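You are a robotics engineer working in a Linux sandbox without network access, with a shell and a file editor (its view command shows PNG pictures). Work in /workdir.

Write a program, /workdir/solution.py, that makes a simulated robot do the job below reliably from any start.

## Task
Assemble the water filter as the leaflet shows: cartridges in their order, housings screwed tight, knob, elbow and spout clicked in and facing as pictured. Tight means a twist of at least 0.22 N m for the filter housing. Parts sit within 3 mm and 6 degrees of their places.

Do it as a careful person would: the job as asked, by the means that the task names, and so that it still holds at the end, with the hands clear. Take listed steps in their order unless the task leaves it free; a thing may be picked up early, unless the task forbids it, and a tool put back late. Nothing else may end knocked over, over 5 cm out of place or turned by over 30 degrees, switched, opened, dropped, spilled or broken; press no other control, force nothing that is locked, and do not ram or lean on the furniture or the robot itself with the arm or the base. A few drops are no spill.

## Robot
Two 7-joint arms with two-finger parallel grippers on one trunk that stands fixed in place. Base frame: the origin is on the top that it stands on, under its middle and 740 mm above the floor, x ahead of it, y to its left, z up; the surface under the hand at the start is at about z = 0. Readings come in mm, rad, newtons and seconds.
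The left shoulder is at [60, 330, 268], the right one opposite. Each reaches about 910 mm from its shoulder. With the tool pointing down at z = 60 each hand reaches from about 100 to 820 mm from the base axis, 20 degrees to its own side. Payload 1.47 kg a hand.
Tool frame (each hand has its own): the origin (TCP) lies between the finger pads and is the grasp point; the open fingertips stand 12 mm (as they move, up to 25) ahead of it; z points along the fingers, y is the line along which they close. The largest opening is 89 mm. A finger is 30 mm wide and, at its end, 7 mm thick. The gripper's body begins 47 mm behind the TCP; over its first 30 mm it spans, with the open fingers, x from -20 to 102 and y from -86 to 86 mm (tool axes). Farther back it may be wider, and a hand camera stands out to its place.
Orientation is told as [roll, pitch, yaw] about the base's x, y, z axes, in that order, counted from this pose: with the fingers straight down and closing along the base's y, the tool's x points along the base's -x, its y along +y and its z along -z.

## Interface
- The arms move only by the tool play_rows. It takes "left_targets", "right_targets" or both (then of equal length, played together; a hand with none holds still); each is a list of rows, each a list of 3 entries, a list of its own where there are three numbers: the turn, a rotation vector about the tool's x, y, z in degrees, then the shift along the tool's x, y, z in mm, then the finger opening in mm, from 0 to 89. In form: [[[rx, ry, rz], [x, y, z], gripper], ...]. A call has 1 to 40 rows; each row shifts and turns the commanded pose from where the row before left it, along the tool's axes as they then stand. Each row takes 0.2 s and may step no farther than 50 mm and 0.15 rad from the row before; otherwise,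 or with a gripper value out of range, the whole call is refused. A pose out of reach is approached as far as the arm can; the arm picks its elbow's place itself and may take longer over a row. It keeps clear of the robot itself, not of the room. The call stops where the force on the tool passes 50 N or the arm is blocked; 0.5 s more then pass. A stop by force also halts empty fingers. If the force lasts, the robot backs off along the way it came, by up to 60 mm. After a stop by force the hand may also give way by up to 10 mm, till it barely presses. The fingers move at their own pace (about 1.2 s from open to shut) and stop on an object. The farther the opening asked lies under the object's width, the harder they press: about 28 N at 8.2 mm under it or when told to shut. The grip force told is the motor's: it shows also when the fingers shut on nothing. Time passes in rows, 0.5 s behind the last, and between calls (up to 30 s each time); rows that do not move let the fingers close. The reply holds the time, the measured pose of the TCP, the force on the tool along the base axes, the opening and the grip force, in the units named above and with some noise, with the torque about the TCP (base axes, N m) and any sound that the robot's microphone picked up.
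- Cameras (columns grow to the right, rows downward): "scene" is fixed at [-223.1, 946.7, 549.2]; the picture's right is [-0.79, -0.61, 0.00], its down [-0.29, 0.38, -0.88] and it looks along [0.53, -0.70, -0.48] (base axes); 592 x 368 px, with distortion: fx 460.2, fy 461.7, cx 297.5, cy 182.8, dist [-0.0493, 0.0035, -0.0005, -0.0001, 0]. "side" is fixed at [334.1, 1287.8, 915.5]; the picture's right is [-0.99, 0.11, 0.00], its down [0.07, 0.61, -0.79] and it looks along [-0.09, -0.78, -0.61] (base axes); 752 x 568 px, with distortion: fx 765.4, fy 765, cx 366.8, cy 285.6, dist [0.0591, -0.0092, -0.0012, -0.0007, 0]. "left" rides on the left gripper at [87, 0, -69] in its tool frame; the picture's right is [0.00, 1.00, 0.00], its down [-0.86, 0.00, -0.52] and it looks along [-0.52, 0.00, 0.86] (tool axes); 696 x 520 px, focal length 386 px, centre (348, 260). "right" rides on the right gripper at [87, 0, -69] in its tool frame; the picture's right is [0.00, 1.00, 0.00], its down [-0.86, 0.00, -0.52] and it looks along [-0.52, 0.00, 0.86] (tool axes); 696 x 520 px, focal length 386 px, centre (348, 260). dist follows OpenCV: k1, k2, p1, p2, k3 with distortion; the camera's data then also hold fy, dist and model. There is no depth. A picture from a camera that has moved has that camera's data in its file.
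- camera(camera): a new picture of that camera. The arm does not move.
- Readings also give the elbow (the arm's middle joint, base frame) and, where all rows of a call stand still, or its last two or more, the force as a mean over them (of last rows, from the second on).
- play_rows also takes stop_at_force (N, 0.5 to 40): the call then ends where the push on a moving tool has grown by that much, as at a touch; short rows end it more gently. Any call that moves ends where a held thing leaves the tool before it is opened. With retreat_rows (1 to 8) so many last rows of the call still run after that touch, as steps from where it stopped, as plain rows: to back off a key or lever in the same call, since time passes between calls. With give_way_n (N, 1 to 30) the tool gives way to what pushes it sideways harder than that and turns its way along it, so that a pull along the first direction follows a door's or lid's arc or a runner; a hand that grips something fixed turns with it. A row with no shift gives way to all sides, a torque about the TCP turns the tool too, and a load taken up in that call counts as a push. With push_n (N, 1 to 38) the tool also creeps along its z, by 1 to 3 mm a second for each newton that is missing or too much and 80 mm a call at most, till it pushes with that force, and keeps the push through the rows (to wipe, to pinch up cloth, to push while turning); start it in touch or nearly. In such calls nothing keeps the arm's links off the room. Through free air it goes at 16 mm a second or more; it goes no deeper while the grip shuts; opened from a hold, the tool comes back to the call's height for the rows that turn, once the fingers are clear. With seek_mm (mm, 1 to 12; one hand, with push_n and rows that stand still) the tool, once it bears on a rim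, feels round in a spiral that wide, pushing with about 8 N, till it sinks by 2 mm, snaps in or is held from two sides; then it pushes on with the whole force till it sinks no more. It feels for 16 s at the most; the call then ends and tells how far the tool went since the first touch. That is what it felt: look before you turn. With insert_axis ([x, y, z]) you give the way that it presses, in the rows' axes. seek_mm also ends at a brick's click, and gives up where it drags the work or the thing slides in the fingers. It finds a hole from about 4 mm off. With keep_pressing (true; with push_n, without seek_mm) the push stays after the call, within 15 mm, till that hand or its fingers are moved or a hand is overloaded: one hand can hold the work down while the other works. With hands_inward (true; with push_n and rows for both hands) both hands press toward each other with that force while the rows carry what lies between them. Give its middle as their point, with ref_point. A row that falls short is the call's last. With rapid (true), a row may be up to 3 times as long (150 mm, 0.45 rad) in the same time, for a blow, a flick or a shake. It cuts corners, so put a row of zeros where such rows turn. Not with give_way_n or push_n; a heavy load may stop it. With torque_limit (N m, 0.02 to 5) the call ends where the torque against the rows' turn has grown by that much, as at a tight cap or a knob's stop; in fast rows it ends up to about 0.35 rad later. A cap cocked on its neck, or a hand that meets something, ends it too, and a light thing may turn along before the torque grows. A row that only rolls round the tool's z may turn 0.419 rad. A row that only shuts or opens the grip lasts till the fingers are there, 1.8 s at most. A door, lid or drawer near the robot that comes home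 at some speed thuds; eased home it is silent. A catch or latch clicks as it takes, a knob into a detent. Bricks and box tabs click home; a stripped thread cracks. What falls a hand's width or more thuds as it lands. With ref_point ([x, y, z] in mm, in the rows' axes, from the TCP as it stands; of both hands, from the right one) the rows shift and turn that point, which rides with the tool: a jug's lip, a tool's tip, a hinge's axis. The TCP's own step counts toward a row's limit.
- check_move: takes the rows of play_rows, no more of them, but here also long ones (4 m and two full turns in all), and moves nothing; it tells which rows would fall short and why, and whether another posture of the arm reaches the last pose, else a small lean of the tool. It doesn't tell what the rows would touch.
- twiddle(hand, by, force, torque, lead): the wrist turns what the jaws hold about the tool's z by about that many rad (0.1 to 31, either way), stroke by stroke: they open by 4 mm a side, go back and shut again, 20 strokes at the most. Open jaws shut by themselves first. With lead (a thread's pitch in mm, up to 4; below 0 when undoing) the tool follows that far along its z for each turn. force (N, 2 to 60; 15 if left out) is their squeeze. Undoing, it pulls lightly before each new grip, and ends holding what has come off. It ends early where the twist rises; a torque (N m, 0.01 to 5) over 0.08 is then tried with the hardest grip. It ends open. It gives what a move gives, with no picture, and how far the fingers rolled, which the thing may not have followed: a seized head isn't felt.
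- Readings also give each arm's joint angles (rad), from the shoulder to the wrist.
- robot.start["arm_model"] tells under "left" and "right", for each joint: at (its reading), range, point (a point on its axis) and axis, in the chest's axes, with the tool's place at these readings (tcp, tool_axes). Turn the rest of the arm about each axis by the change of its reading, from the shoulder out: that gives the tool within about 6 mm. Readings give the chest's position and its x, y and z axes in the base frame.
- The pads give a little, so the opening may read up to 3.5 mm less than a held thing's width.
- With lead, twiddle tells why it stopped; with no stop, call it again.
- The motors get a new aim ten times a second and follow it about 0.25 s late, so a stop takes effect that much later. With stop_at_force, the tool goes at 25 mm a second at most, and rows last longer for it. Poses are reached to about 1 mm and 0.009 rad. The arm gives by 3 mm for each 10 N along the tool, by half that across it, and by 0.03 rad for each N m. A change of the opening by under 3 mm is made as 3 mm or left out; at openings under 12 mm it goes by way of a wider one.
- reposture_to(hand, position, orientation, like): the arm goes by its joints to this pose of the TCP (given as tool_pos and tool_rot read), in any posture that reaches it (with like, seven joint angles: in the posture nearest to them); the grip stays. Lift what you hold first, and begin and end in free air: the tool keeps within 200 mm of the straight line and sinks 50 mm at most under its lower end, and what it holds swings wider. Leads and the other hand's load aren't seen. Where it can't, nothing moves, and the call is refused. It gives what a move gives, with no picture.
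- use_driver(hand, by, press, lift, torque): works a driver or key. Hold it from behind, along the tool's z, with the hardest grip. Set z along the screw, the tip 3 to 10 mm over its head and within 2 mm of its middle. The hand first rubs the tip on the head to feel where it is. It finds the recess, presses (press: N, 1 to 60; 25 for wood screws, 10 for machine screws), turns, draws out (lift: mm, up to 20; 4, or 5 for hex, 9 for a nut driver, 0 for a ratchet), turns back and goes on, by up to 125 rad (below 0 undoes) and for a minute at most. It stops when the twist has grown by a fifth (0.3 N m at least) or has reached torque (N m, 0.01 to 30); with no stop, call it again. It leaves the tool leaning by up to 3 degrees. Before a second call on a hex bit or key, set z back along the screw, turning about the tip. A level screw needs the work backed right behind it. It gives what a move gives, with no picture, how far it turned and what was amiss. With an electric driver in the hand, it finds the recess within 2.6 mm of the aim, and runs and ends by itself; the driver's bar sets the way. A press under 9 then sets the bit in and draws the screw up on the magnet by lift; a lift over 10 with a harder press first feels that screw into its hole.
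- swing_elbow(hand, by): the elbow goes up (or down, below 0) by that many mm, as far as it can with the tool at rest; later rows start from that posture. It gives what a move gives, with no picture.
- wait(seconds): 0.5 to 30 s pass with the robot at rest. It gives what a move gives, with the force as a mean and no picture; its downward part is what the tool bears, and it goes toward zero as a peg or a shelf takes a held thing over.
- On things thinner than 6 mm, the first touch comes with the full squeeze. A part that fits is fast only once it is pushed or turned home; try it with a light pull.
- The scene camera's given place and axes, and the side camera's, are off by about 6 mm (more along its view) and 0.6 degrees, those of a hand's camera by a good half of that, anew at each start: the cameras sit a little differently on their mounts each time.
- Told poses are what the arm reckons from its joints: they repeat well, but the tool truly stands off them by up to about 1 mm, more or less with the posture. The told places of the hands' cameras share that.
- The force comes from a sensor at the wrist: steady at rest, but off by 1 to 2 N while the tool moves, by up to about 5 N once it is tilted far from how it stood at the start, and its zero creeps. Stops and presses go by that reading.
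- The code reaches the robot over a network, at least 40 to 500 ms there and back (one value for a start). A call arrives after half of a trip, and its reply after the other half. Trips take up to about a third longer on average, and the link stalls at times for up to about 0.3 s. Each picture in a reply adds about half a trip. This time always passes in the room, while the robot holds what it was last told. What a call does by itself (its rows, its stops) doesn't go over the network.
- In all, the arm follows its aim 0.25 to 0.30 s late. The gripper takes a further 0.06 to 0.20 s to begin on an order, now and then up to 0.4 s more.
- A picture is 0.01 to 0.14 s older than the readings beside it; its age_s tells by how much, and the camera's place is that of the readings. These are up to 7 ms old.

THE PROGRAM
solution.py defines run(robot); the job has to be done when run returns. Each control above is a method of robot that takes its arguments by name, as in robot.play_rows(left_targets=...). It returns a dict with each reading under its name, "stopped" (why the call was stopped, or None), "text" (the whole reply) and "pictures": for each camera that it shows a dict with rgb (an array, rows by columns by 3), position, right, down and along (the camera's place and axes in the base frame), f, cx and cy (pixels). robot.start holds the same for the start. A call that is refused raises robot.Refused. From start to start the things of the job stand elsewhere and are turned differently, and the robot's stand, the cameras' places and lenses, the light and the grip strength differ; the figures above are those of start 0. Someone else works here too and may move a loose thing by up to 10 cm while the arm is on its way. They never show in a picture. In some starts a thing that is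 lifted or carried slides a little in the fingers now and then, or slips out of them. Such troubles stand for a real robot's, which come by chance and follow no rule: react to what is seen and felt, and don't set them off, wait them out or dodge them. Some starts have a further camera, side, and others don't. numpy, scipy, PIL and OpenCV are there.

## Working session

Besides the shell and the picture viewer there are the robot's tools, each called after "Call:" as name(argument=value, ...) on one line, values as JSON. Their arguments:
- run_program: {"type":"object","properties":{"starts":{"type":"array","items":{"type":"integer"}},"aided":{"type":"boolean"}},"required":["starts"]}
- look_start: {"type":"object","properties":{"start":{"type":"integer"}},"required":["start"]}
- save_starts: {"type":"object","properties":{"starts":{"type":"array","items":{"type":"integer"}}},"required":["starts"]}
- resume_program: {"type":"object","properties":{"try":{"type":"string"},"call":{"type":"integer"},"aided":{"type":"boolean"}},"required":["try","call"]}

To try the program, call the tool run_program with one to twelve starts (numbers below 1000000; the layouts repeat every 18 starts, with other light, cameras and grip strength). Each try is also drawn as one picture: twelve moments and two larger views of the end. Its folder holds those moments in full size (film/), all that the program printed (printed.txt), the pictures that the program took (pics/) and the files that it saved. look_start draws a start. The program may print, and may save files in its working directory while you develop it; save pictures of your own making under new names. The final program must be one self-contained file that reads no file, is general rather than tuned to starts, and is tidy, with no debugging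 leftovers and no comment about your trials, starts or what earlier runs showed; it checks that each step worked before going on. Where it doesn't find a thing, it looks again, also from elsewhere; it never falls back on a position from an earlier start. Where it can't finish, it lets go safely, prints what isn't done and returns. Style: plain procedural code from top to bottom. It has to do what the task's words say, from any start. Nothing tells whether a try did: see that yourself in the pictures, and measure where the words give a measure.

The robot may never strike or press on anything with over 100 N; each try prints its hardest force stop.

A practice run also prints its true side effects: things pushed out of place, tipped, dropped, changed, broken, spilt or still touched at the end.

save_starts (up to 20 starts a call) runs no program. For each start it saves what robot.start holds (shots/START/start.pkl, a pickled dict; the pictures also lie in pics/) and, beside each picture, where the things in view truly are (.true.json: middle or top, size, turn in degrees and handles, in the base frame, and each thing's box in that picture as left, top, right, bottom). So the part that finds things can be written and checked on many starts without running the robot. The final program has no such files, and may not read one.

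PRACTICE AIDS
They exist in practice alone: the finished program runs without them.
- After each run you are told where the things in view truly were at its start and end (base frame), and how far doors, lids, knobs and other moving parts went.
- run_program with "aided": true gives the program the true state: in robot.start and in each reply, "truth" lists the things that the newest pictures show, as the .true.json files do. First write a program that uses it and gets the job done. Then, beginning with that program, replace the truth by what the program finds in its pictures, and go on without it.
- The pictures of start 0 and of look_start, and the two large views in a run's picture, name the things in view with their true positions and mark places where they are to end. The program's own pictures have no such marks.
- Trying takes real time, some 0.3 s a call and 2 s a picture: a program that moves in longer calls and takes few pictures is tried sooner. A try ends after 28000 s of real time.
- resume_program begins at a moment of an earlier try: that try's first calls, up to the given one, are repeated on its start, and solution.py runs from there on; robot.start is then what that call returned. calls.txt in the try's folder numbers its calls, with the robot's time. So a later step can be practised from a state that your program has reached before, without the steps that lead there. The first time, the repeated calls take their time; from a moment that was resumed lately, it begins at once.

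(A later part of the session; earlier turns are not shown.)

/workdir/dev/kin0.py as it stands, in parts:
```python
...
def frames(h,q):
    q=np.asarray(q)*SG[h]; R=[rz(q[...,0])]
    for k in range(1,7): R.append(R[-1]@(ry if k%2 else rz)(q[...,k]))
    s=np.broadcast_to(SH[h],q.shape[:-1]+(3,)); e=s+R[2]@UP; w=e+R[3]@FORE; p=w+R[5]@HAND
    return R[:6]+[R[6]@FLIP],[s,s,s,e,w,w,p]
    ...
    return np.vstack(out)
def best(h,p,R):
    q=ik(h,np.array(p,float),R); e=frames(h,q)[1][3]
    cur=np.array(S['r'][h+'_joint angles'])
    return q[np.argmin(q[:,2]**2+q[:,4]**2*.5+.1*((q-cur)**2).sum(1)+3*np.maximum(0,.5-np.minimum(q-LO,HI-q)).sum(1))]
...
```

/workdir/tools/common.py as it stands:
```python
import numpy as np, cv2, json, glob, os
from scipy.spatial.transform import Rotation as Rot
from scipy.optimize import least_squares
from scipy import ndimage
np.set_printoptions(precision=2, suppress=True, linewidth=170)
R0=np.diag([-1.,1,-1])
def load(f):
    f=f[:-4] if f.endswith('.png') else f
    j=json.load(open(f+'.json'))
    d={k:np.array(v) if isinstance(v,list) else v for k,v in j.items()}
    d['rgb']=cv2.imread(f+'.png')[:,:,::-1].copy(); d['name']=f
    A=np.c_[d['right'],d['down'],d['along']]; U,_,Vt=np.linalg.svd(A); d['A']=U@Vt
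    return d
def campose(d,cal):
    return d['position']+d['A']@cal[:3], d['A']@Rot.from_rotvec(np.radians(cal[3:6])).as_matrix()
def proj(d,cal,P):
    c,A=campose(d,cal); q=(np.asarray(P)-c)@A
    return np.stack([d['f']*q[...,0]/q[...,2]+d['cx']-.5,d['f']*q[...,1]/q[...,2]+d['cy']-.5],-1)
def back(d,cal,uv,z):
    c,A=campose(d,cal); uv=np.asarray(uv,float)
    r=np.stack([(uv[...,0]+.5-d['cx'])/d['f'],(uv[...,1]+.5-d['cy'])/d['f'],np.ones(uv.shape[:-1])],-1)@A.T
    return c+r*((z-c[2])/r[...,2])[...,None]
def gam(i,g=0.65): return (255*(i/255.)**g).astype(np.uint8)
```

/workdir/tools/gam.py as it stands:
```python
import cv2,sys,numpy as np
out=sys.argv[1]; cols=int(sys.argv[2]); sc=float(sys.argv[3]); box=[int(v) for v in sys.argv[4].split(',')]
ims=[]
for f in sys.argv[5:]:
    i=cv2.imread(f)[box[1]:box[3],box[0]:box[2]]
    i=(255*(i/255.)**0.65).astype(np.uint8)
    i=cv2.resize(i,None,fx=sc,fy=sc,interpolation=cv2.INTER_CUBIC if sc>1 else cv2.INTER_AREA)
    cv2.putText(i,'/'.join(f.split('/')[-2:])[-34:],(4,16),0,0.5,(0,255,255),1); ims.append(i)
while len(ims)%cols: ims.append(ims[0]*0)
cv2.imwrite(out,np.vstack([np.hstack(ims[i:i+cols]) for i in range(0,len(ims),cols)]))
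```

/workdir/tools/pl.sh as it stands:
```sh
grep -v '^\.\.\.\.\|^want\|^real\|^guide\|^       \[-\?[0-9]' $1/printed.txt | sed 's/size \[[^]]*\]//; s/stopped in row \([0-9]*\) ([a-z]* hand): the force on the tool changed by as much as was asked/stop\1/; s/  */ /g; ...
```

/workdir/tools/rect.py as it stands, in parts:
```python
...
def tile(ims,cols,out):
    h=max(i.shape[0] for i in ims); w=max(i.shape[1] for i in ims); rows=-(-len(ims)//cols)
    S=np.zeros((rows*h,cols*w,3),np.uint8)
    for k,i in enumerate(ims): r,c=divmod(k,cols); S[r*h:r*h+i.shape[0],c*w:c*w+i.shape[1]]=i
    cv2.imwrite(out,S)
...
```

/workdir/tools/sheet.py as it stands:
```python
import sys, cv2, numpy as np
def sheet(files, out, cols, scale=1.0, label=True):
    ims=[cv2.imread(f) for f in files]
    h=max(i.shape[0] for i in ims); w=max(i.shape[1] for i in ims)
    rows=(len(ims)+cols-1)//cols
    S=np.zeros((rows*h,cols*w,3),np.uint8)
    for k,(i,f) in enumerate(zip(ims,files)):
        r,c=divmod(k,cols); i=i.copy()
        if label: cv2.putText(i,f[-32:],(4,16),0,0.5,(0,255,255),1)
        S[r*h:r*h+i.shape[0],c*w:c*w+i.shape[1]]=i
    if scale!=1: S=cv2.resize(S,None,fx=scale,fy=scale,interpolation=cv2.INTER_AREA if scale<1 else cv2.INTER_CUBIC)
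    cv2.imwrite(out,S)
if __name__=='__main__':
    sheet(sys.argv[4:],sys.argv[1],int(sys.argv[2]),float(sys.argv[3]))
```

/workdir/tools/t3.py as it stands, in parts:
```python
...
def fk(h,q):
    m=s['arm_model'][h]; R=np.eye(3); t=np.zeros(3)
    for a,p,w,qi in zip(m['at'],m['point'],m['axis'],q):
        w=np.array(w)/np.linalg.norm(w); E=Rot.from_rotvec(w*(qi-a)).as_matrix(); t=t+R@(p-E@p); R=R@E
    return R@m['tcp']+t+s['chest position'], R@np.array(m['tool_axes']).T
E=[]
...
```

```bash
cd /workdir; sh tools/pl.sh runs/011_start18 | tail -n +12; sh tools/pl.sh runs/011_start36 | tail -n +4;  sh tools/pl.sh runs/011_start0 | tail -n +7 | grep -v "'stop[0-9]*'\]" | sed 's/rot=.*F/F/; s/T=.*//'; python tools/gam.py view/a.png 6 1.0 190,150,510,480 runs/011_start18/e[3-9A-F]*.png runs/011_start36/u[124].png
```

```text
grip 48 t=33 p=[330.4, 659.8, 26.2] rot=[ 0.1 0.0 90.0 ] F=[0.1, 0.2, 0.1] T=[-0.03, 0.01, 0.01] gap=48.0 gf=0.1
at t=34 p=[330.3, 660.1, 106.3] rot=[ 0.1 -0.1 90.0 ] F=[0.1, 0.2, -0.3] T=[-0.02, 0.02, 0.0] gap=48.0 gf=0.1
 TRUTH e2 inlet elbow [330.0, 669.0, 8.0] yaw 1.0 tilt 90 [-1.0, 17.0]
at t=37 p=[328.5, 660.2, 249.5] rot=[ 0.0 0.0 89.9] F=[0.4, -0.3, -0.2] T=[0.04, 0.07, 0.01] gap=48.0 gf=0.1
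repose t=41 p=[329.5, 660.1, 199.7] rot=[ 0.4 59.9 -89.9] F=[0.3, 1.5, 0.9] T=[-0.25, 0.05, -0.04] gap=48.0 gf=0.1
corner [330.0 663.6 1.3]
at t=43 p=[330.0, 650.1, 76.1] rot=[ 0.2 60.1 -89.9] F=[0.3, 2.1, 0.9] T=[-0.27, 0.05, -0.04] gap=48.0 gf=0.1
at t=46 p=[337.6, 647.8, 80.1] rot=[ 3.3 60.2 -87.1] F=[0.3, 1.9, 1.0] T=[-0.27, 0.04, -0.05] gap=48.0 gf=0.0
 ['the left wrist leant on something, up to 52 N', 'hardest press of base, trunk or arm so far: 50 N', 'stops so far: 1', 'stopped in row 4 (left hand): the arm was blocked (hand on something outside)
 TRUTH e3 inlet elbow [330.0, 669.0, 8.0] yaw 1.0 tilt 90 [-1.0, 17.0]
grip 24 t=48 p=[337.5, 647.8, 79.9] rot=[ 3.2 60.2 -87.1] F=[0.2, 1.8, 0.8] T=[-0.25, 0.03, -0.06] gap=24.0 gf=0.1
 ['hardest press of base, trunk or arm so far: 50 N', 'stops so far: 1']
 TRUTH e4 inlet elbow [330.0, 669.0, 8.0] yaw 1.0 tilt 90 [-1.0, 17.0]
at t=51 p=[337.7, 647.3, 90.0] rot=[ 3.2 60.2 -87.1] F=[0.4, 1.8, 0.6] T=[-0.22, 0.05, -0.04] gap=24.0 gf=0.0
 ['hardest press of base, trunk or arm so far: 50 N', 'stops so far: 1']
at t=53 p=[337.8, 647.4, 250.2] rot=[ 3.2 60.1 -87.1] F=[-0.1, 1.9, 0.9] T=[-0.26, 0.01, -0.09] gap=24.0 gf=0.0
 ['hardest press of base, trunk or arm so far: 50 N', 'stops so far: 1']
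 TRUTH e5 inlet elbow [330.0, 669.0, 8.0] yaw 1.0 tilt 90 [-1.0, 17.0]
at t=57 p=[330.4, 450.0, 200.2] rot=[ -0.2 -30.1 -89.8] F=[-0.2, -0.5, -0.7] T=[0.02, -0.04, 0.07] gap=24.0 gf=0.1
 ['hardest press of base, trunk or arm so far: 50 N', 'stops so far: 1']
 TRUTH e6 inlet elbow [330.0, 669.0, 8.0] yaw 1.0 tilt 90 [-1.0, 17.0]
n [1.0 0.0 0.]
[{'name': 'inlet elbow', 'centre': [330.0, 669.0, 8.0], 'size': [34.0, 17.0, 40.0], 'yaw': 1.0, 'tilt': 90, 'foot_top_z': [-1.0, 17.0]}]
 TRUTH e7 inlet elbow [330.0, 669.0, 8.0] yaw 1.0 tilt 90 [-1.0, 17.0]
f3 t=75 p=[207.4, 364.5, 71.5] rot=[ -0.2 -30.0 -89.8] F=[0.5, -0.4, -0.3] T=[0.01, 0.02, 0.03] gap=24.0 gf=0.3
 ['hardest press of base, trunk or arm so far: 50 N', 'stops so far: 1', 'stop23']
 TRUTH e803 inlet elbow [330.0, 669.0, 8.0] yaw 1.0 tilt 90 [-1.0, 17.0]
grip 48 t=78 p=[207.4, 364.6, 71.4] rot=[ -0.2 -30.0 -89.8] F=[0.2, -0.6, -0.6] T=[0.04, 0.01, 0.04] gap=48.0 gf=0.1
 ['hardest press of base, trunk or arm so far: 50 N', 'stops so far: 1']
at t=79 p=[207.1, 364.4, 111.5] rot=[ -0.2 -30.0 -89.8] F=[-0.1, -1.2, -0.3] T=[0.13, -0.03, 0.06] gap=48.0 gf=0.0
 ['hardest press of base, trunk or arm so far: 50 N', 'stops so far: 1']
 TRUTH e9 inlet elbow [330.0, 669.0, 8.0] yaw 1.0 tilt 90 [-1.0, 17.0]
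at t=85 p=[275.8, 346.1, 170.3] rot=[ 0.0 0.4 179.9] F=[-0.1, -0.1, -0.2] T=[0.0, -0.02, 0.01] gap=48.0 gf=0.2
 ['hardest press of base, trunk or arm so far: 50 N', 'stops so far: 1']
grip 30 t=87 p=[275.8, 346.2, 170.2] rot=[ 0.0 0.3 180.0 ] F=[0.2, 0.0, -0.1] T=[-0.01, 0.03, 0.01] gap=30.0 gf=0.1
 ['hardest press of base, trunk or arm so far: 50 N', 'stops so far: 1']
 TRUTH eA inlet elbow [330.0, 669.0, 8.0] yaw 1.0 tilt 90 [-1.0, 17.0]
grip 6 t=100 p=[215.4, 346.5, 88.3] rot=[ 0.0 0.3 180.0 ] F=[-0.1, 0.0, -0.2] T=[-0.01, -0.01, 0.01] gap=6.4 gf=0.1
 ['hardest press of base, trunk or arm so far: 50 N', 'stops so far: 1']
 TRUTH eB inlet elbow [330.0, 669.0, 8.0] yaw 1.0 tilt 90 [-1.0, 17.0]
turn t=105 p=[215.7, 346.8, 87.7] rot=[ 0.3 0.0 -90.1] F=[0.1, 0.1, -0.5] T=[-0.04, 0.01, 0.02] gap=6.4 gf=0.1
 ['hardest press of base, trunk or arm so far: 50 N', 'stops so far: 1']
 TRUTH eC inlet elbow [330.0, 669.0, 8.0] yaw 1.0 tilt 90 [-1.0, 17.0]
f3 t=110 p=[215.3, 347.0, 73.3] rot=[ 0.2 0.0 -90.3] F=[0.1, 0.1, 0.4] T=[-0.03, 0.04, 0.02] gap=6.4 gf=0.0
 ['hardest press of base, trunk or arm so far: 50 N', 'stops so far: 1', 'stop17']
 TRUTH eD03 inlet elbow [330.0, 669.0, 8.0] yaw 1.0 tilt 90 [-1.0, 17.0]
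f8 t=113 p=[215.6, 347.0, 73.3] rot=[ 0.2 0.0 -90.3] F=[0.2, -0.4, 0.1] T=[0.01, 0.04, 0.02] gap=6.4 gf=0.1
 ['hardest press of base, trunk or arm so far: 50 N', 'stops so far: 1', 'stop4']
 TRUTH eD08 inlet elbow [330.0, 669.0, 8.0] yaw 1.0 tilt 90 [-1.0, 17.0]
f14 t=116 p=[215.7, 347.0, 73.3] rot=[ 0.2 0.0 -90.3] F=[0.0, -0.2, 0.4] T=[-0.02, 0.01, 0.02] gap=6.4 gf=0.1
 ['hardest press of base, trunk or arm so far: 50 N', 'stops so far: 1', 'stop6']
 TRUTH eD14 inlet elbow [330.0, 669.0, 8.0] yaw 1.0 tilt 90 [-1.0, 17.0]
f20 t=119 p=[215.8, 346.7, 72.9] rot=[ 0.2 0.0 -90.3] F=[0.1, -0.5, 0.9] T=[0.0, 0.03, 0.02] gap=6.4 gf=0.0
 ['hardest press of base, trunk or arm so far: 50 N', 'stops so far: 1', 'stop7']
 TRUTH eD20 inlet elbow [330.0, 669.0, 8.0] yaw 1.0 tilt 90 [-1.0, 17.0]
f28 t=122 p=[216.3, 346.6, 72.9] rot=[ -0.1 0.0 -90.3] F=[0.1, -0.6, 0.8] T=[-0.01, 0.02, 0.01] gap=6.4 gf=0.1
 ['hardest press of base, trunk or arm so far: 50 N', 'stops so far: 1', 'stop10']
 TRUTH eD28 inlet elbow [330.0, 669.0, 8.0] yaw 1.0 tilt 90 [-1.0, 17.0]
f36 t=127 p=[216.6, 346.8, 72.6] rot=[ 0.0 0.0 -90.3] F=[0.2, 0.5, 2.2] T=[-0.08, 0.1, 0.01] gap=0.0 gf=0.0
 ['hardest press of base, trunk or arm so far: 50 N', 'stops so far: 1', 'stop13']
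 TRUTH eD36 inlet elbow [330.0, 669.0, 8.0] yaw 1.0 tilt 90 [-1.0, 17.0]
turn t=130 p=[216.1, 347.0, 72.8] rot=[ 0.1 -0.1 -101.9] F=[0.1, 0.4, -0.1] T=[-0.07, 0.03, 0.01] gap=4.8 gf=0.2
 ['hardest press of base, trunk or arm so far: 50 N', 'stops so far: 1']
 TRUTH eE1 inlet elbow [330.0, 669.0, 8.0] yaw 1.0 tilt 90 [-1.0, 17.0]
turn t=132 p=[216.5, 346.9, 72.8] rot=[ 0.1 0.0 -89.9] F=[0.2, 0.1, 0.0] T=[-0.03, 0.04, 0.01] gap=4.8 gf=0.0
 ['hardest press of base, trunk or arm so far: 50 N', 'stops so far: 1']
 TRUTH eE-1 inlet elbow [330.0, 669.0, 8.0] yaw 1.0 tilt 90 [-1.0, 17.0]
grip 30 t=135 p=[216.3, 346.8, 72.8] rot=[ 0.1 0.0 -90.0 ] F=[0.4, 0.5, -0.4] T=[-0.08, 0.06, 0.01] gap=30.0 gf=0.0
 ['hardest press of base, trunk or arm so far: 50 N', 'stops so far: 1']
at t=136 p=[215.5, 347.2, 112.8] rot=[ 0.1 -0.1 -90.0 ] F=[0.3, 0.2, -0.4] T=[-0.04, 0.04, 0.02] gap=30.0 gf=0.1
 ['hardest press of base, trunk or arm so far: 50 N', 'stops so far: 1']
 TRUTH eF inlet elbow [330.0, 669.0, 8.0] yaw 1.0 tilt 90 [-1.0, 17.0]
 
 TRUTH u0 drip cup [304.0, -51.0, 10.0] yaw 170.0 tilt 0 [0.0, 20.0]
grip 25 t=12 p=[366.1, 12.1, 30.0] rot=[ -0.2 -0.1 -59.7] F=[-0.1, 0.0, 0.1] T=[0.0, -0.02, 0.0] gap=24.8 gf=0.0
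 TRUTH u1 drip cup [304.0, -51.0, 10.0] yaw 170.0 tilt 0 [0.0, 20.0]
at t=13 p=[366.0, 11.9, 39.9] rot=[ -0.2 -0.1 -59.7] F=[0.0, 0.1, -0.1] T=[-0.01, 0.01, 0.0] gap=24.8 gf=0.0
 TRUTH u2 drip cup [304.0, -51.0, 10.0] yaw 170.0 tilt 0 [0.0, 20.0]
f3 t=27 p=[217.3, 57.1, 62.4] rot=[ -0.2 -0.1 -59.7] F=[-0.1, -0.6, 0.8] T=[0.05, 0.0, 0.0] gap=24.8 gf=0.0
 ['stop13']
 TRUTH u303 drip cup [304.0, -51.0, 10.0] yaw 170.0 tilt 0 [0.0, 20.0]
f8 t=29 p=[217.2, 57.1, 62.5] rot=[ -0.2 -0.1 -59.7] F=[0.1, -0.5, 1.0] T=[0.04, 0.02, 0.01] gap=24.8 gf=0.1
 ['stop6']
 TRUTH u308 drip cup [304.0, -51.0, 10.0] yaw 170.0 tilt 0 [0.0, 20.0]
grip 62 t=30 p=[217.3, 57.1, 62.4] rot=[ -0.2 -0.1 -59.7] F=[-0.3, -0.2, 0.2] T=[0.03, -0.04, 0.0] gap=61.9 gf=0.1
at t=31 p=[216.6, 56.3, 102.1] rot=[ -0.2 -0.1 -59.8] F=[-0.1, -0.3, 0.0] T=[0.04, -0.01, -0.01] gap=61.9 gf=0.1
 TRUTH u4 drip cup [304.0, -51.0, 10.0] yaw 170.0 tilt 0 [0.0, 20.0]
 
-2,-1 t=27 p=[203.9, 170.1, 78.5] F=[-0.3, 0.1, 0.0] 
-2,0 t=32 p=[204.1, 172.1, 77.4] F=[0.3, 0.3, 0.4] 
-2,1 t=36 p=[203.3, 172.2, 77.8] F=[0.5, -0.2, 0.6] 
-1,-1 t=40 p=[203.9, 171.2, 77.6] F=[-0.3, 0.3, 0.2] 
-1,0 t=45 p=[205.3, 171.1, 77.6] F=[-0.6, 0.2, 0.0] 
-1,1 t=50 p=[204.5, 172.3, 76.9] F=[0.2, -0.9, -0.5] 
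0,-1 t=54 p=[205.7, 171.8, 77.4] F=[-0.7, 0.1, 0.1] 
0,0 t=58 p=[206.2, 171.5, 77.9] F=[-0.3, 0.0, -0.1] 
0,1 t=65 p=[205.0, 172.3, 69.4] F=[-0.3, 0.1, 0.4] 
1,-1 t=69 p=[206.7, 171.3, 78.8] F=[-0.5, 0.0, -0.1] 
1,0 t=73 p=[206.4, 171.9, 78.2] F=[-0.5, 0.0, -0.2] 
1,1 t=77 p=[207.4, 172.1, 78.6] F=[-0.3, 0.0, -0.2] 
2,-1 t=81 p=[208.0, 171.4, 78.8] F=[-0.5, 0.0, 0.3] 
2,0 t=86 p=[207.0, 171.1, 78.6] F=[-0.4, 0.0, 0.0] 
2,1 t=90 p=[207.8, 172.9, 78.8] F=[-0.3, -0.2, 0.0] 
seek t=95 p=[205.4, 171.8, 65.0] F=[0.2, -0.3, 0.9] 
 ['the left tool went since the first touch: [-0.9, 0.7, -12.3]', 'heard: snap', 'stopped in row 2 (left hand): it sank and bears again, or is held from two sides']
grip 45 t=97 p=[205.4, 171.8, 65.0] F=[-0.3, 0.0, -0.1] 
at t=98 p=[205.2, 172.2, 105.1] F=[-0.7, 0.4, 0.1] 
 
```

View /workdir/view/a.png

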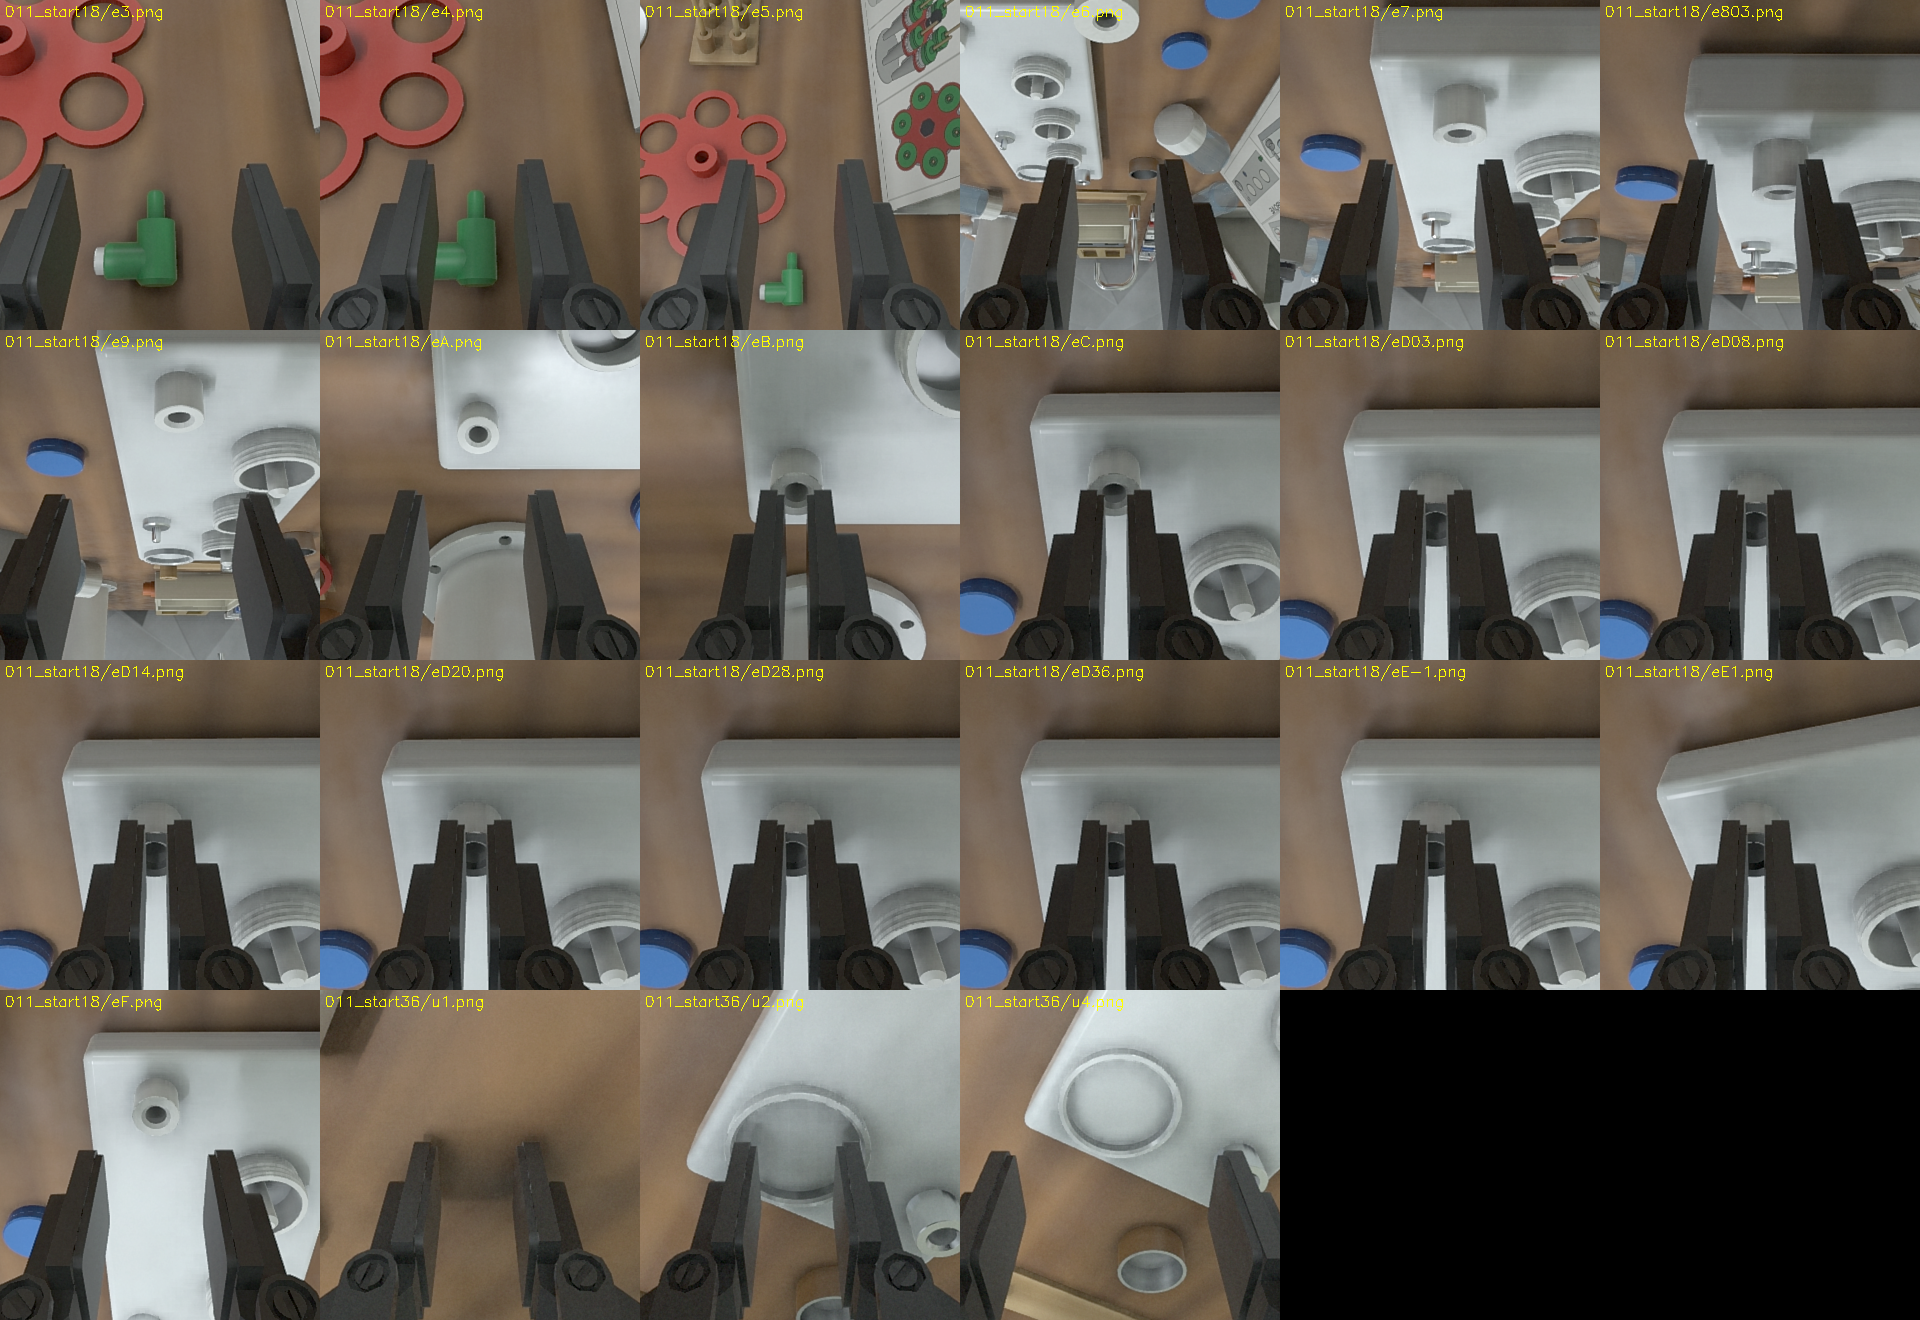

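```bash
cd /workdir; python tools/sheet.py view/a.png 6 0.55 $(for i in $(seq 0 17); do echo shots/$i/pics/000_scene.png; done); python - <<'E'
import json,glob
for s in range(18):
    T={}
    for f in glob.glob(f'shots/{s}/pics/*.true.json'):
        J=json.load(open(f)); J=J if isinstance(J,list) else J['things']
        for t in J: T[(t['name'],tuple(t['centre']))]=t
    odd=[(t['name'],t['centre'],t['tilt']) for t in T.values() if (('housing' in t['name'] or 'elbow' in t['name']) and (t['tilt']!=90 or t['centre'][2]>30 or ('elbow' in t['name'] and t['centre'][2]>10))) or (not('housing' in t['name'] or 'elbow' in t['name']) and t['tilt']!=0)]
    print(s,len(T),[t['centre'][:2] for t in T.values() if 'base' in t['name']],odd)
E
```

```text
0 16 [[245.0, 195.0]] []
1 16 [[302.0, 160.0]] []
2 16 [[298.0, 52.0]] []
3 16 [[308.0, 50.0]] []
4 16 [[271.0, -71.0]] []
5 16 [[285.0, 207.0]] [('filter housing', [342.0, -13.0, 50.0], 0)]
6 16 [[322.0, 6.0]] []
7 16 [[295.0, 345.0]] []
8 16 [[304.0, 216.0]] []
9 16 [[314.0, 138.0]] [('filter housing', [277.0, -93.0, 50.0], 0)]
10 16 [[312.0, 169.0]] [('inlet elbow', [152.0, 44.0, 19.0], 90)]
11 16 [[295.0, 95.0]] []
12 16 [[316.0, 177.0]] []
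13 16 [[245.0, 95.0]] []
14 16 [[295.0, -5.0]] []
15 16 [[287.0, 335.0]] []
16 16 [[259.0, -6.0]] []
17 16 [[295.0, 145.0]] []
```

View /workdir/view/a.png

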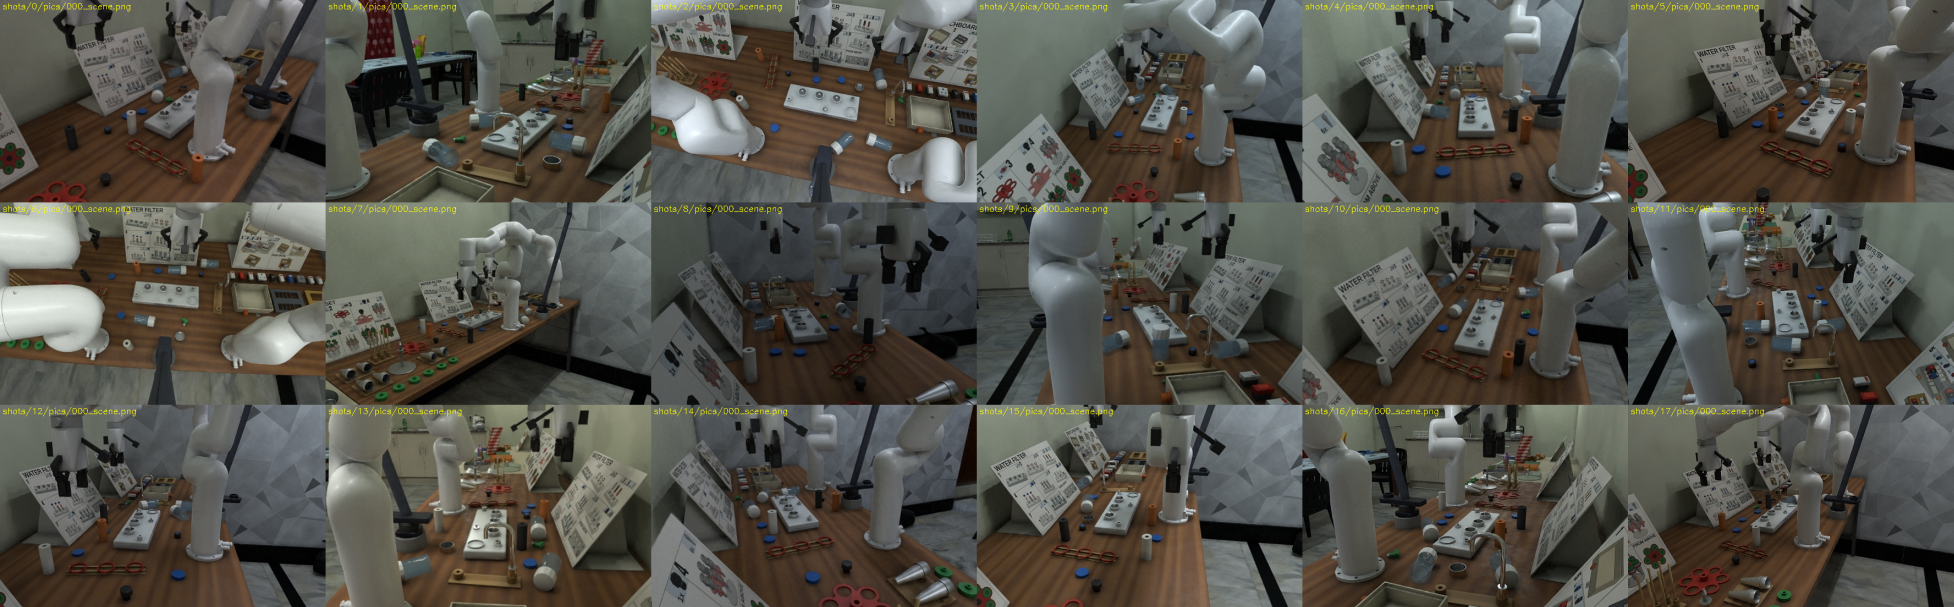

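```bash
cd /workdir; cat > tools/arm.py <<'E'
import sys,pickle; sys.path.insert(0,'tools')
from common import *
exec(open('dev/kin0.py').read().split('def best')[0])
def project(p,P):
    A=np.c_[p['right'],p['down'],p['along']]; q=(P-np.array(p['position']))@A
    K=np.array([[p['f'],0,p['cx']-.5],[0,p.get('fy',p['f']),p['cy']-.5],[0,0,1]])
    uv=cv2.projectPoints(q,np.zeros(3),np.zeros(3),K,np.array(p.get('dist',[0]*5),float))[0][:,0]
    return uv,q[:,2]
if __name__=='__main__':
    for s in (0,5,11):
        st=pickle.load(open(f'shots/{s}/start.pkl','rb'))
        print(st['chest position'],st['chest axes'],[st['arm_model'][h] if 0 else (st['arm_model'][h]['joints'][0] if 'joints' in st['arm_model'][h] else list(st['arm_model'][h])[:9]) for h in ('left','right')])
    out=[]
    for s in range(18):
        st=pickle.load(open(f'shots/{s}/start.pkl','rb'))
        for cam in ('scene','side'):
            if cam not in st['pictures']: continue
            p=st['pictures'][cam]
            for h in ('left','right'):
                R,O=frames(h,st[h+'_joint angles'])
                for k in range(6):
                    for ax in (0,1,2):
                        c=O[k]+R[k]@{0:[0,0,-40],1:[0,0,80],2:[25,0,250],3:[-50,0,60],4:[0,0,-80],5:[-40,0,30]}[k]
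                        d=c-np.array(p['position']); dist=np.linalg.norm(d); al=abs(d@R[k][:,ax])/dist
                        uv,z=project(p,c[None])
                        if z[0]>0 and 70<uv[0,0]<p['rgb'].shape[1]-70 and 60<uv[0,1]<p['rgb'].shape[0]-60: out.append((k,ax,al*min(1,p['f']/dist*1.3)**.3,s,cam,h,c))
    from rect import tile
    ims=[]
    for k in range(6):
        for ax in (0,1):
            L=sorted([o for o in out if o[0]==k and o[1]==ax],key=lambda o:-o[2])
            if not L: ims.append(np.zeros((9,9,3),np.uint8)); continue
            _,_,al,s,cam,h,c=L[0]; st=pickle.load(open(f'shots/{s}/start.pkl','rb')); p=st['pictures'][cam]; R,O=frames(h,st[h+'_joint angles'])
            loc=R[k].T@(c-O[k]); u=1-ax
            us=np.arange(-130,130,.8)+loc[u]; vs=np.arange(160,-160,-.8)+loc[2]
            Pl=np.zeros((len(vs),len(us),3)); Pl[...,ax]=loc[ax]; Pl[...,u]=us[None]; Pl[...,2]=vs[:,None]
            uv,_=project(p,(O[k]+Pl@R[k].T).reshape(-1,3)); uv=uv.reshape(len(vs),len(us),2).astype(np.float32)
            im=cv2.remap(gam(p['rgb'])[:,:,::-1].copy(),uv[...,0],uv[...,1],cv2.INTER_CUBIC)
            for a in range(-400,500,50):
                x=int((a-us[0])/.8); y=int((vs[0]-a)/.8); col=(0,0,255) if a==0 else (0,200,200)
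                cv2.line(im,(x,0),(x,999),col,1); cv2.line(im,(0,y),(999,y),col,1); cv2.putText(im,str(a),(x+2,28),0,.4,(0,255,255),1); cv2.putText(im,str(a),(2,y-2),0,.4,(0,255,255),1)
            cv2.putText(im,f'L{k} {"xy"[u]}-z {al:.2f} s{s} {h}',(4,14),0,.5,(0,255,0),1); ims.append(im)
    tile(ims,6,'view/a.png')
E
python tools/arm.py
```

```text
[0.0, 0.0, 267.8] [[1.0, 0.0004, 0.0], [-0.0004, 1.0, 0.0], [0.0, 0.0, 1.0]] [['at', 'range', 'point', 'axis', 'slides', 'tcp', 'tool_axes'], ['at', 'range', 'point', 'axis', 'slides', 'tcp', 'tool_axes']]
[-0.2, 0.1, 267.9] [[1.0, 0.0, 0.0], [0.0, 1.0, 0.0], [0.0, 0.0, 1.0]] [['at', 'range', 'point', 'axis', 'slides', 'tcp', 'tool_axes'], ['at', 'range', 'point', 'axis', 'slides', 'tcp', 'tool_axes']]
[0.0, -0.1, 268.0] [[1.0, 0.0004, 0.0], [-0.0004, 1.0, 0.0], [0.0, 0.0, 1.0]] [['at', 'range', 'point', 'axis', 'slides', 'tcp', 'tool_axes'], ['at', 'range', 'point', 'axis', 'slides', 'tcp', 'tool_axes']]
```

View /workdir/view/a.png

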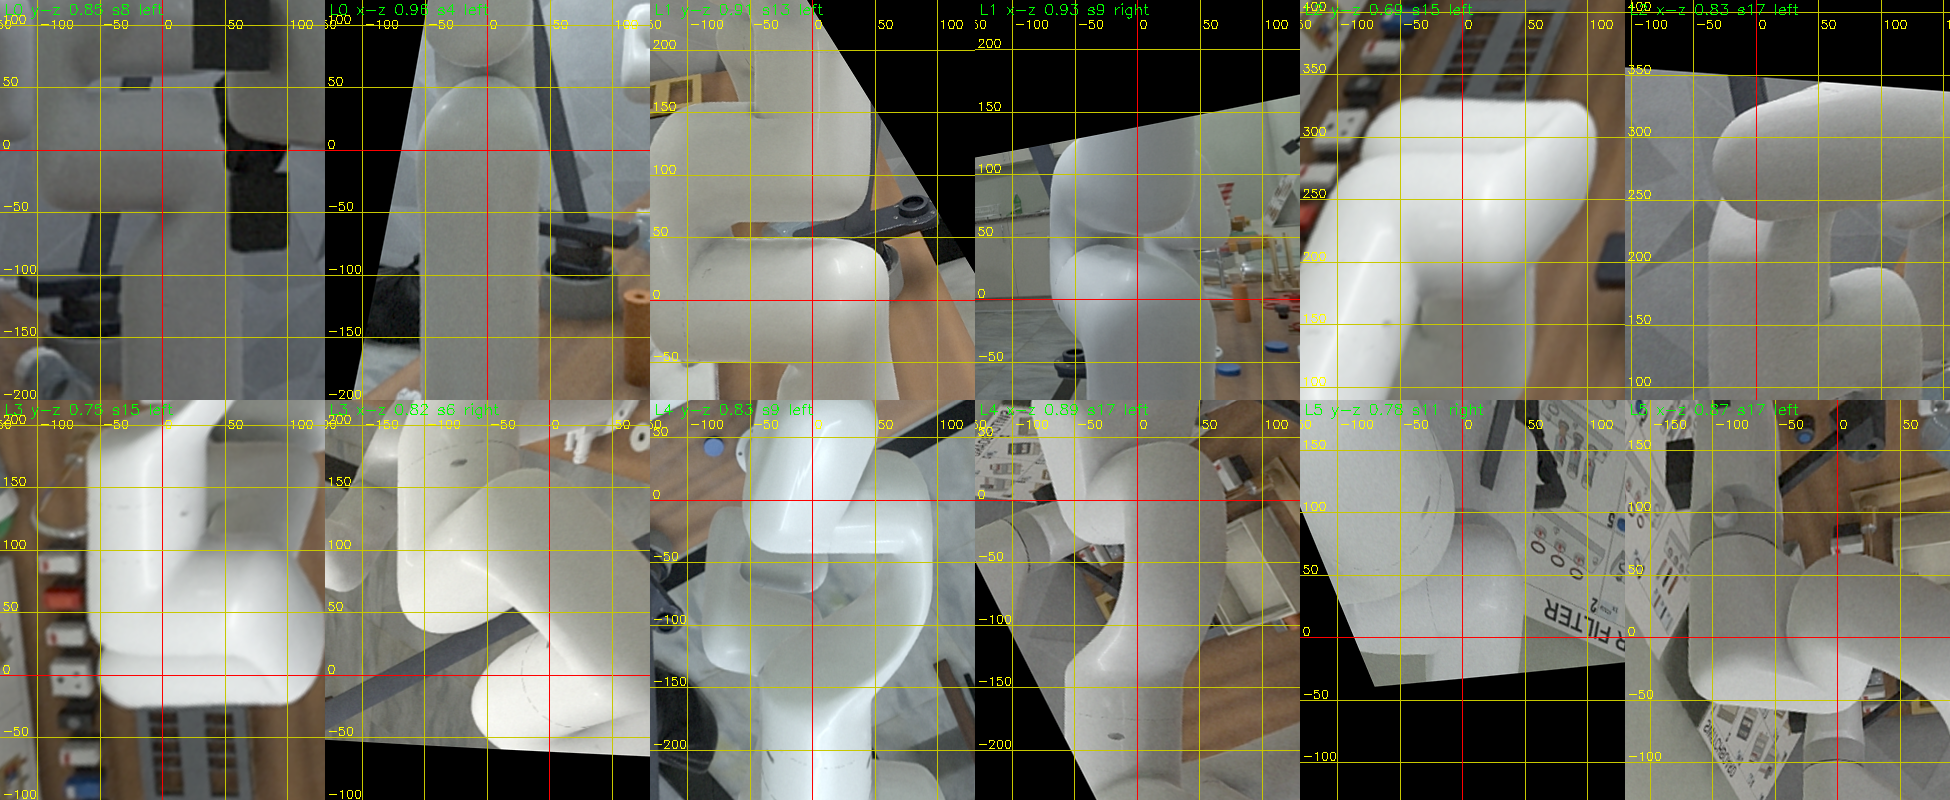

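```bash
cd /workdir; cat > tools/arm2.py <<'E'
import sys; sys.path.insert(0,'tools')
from arm import *
from rect import tile
L=np.array([[0,0,0,-110,47],[0,0,0,-55,47],[0,0,0,0,52],[0,0,-45,0,52],[1,0,-90,0,50],[1,0,-90,55,48],[1,0,-90,110,50],[1,0,-45,110,50],[1,0,0,110,52],[1,0,0,165,47],
[2,0,0,215,48],[2,25,-20,255,48],[2,52,-20,293,48],[2,52,25,293,48],[3,0,75,0,46],[3,-38,70,45,46],[3,-77,50,90,46],[3,-77,0,90,48],[3,-77,0,140,45],
[4,0,0,-155,45],[4,0,25,-115,42],[4,0,60,-80,40],[4,0,62,-40,40],[4,0,58,0,44],[5,0,-10,0,46],[5,-38,0,-5,46],[5,-76,0,-10,47],[5,-76,0,40,45],
[6,0,0,-165,42],[6,0,45,-165,14],[6,0,18,-130,40],[6,0,-18,-130,40],[6,0,22,-100,36],[6,0,-22,-100,36],[6,0,28,-72,28],[6,0,-28,-72,28],[6,87,0,-78,25],[6,60,0,-98,14]],float)
ims=[]
def draw(p,Q):
    im=cv2.resize(gam(p['rgb'])[:,:,::-1].copy(),None,fx=1.3,fy=1.3)
    for h,q in Q.items():
        R,O=frames(h,q); P=np.array([O[int(l[0])]+R[int(l[0])]@l[1:4] for l in L]); uv,z=project(p,P)
        for a,b,l in zip(uv,z,L):
            if b>50: cv2.circle(im,tuple((a*1.3).astype(int).tolist()),int(1.3*p['f']*l[4]/b),(0,0,255) if h=='left' else (0,200,0),1,cv2.LINE_AA)
    return im
for s,cam in ((7,'scene'),(6,'scene'),(15,'scene'),(3,'scene')):
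    st=pickle.load(open(f'shots/{s}/start.pkl','rb')); ims.append(draw(st['pictures'][cam],{h:st[h+'_joint angles'] for h in('left','right')}))
st=pickle.load(open('shots/0/start.pkl','rb')); ims.append(draw(st['pictures']['side'],{h:st[h+'_joint angles'] for h in('left','right')})[:480,100:870])
d=load('runs/006_start0/arms1'); ims.append(draw(d,{'left':[0.473,-0.414,0.119,2.377,0.045,1.178,2.133],'right':[0.323,-0.628,-0.129,2.578,1.037,1.176,1.349]})[:480,100:870])
tile(ims,2,'view/a.png')
E
python tools/arm2.py
```

```text
(no output)
```

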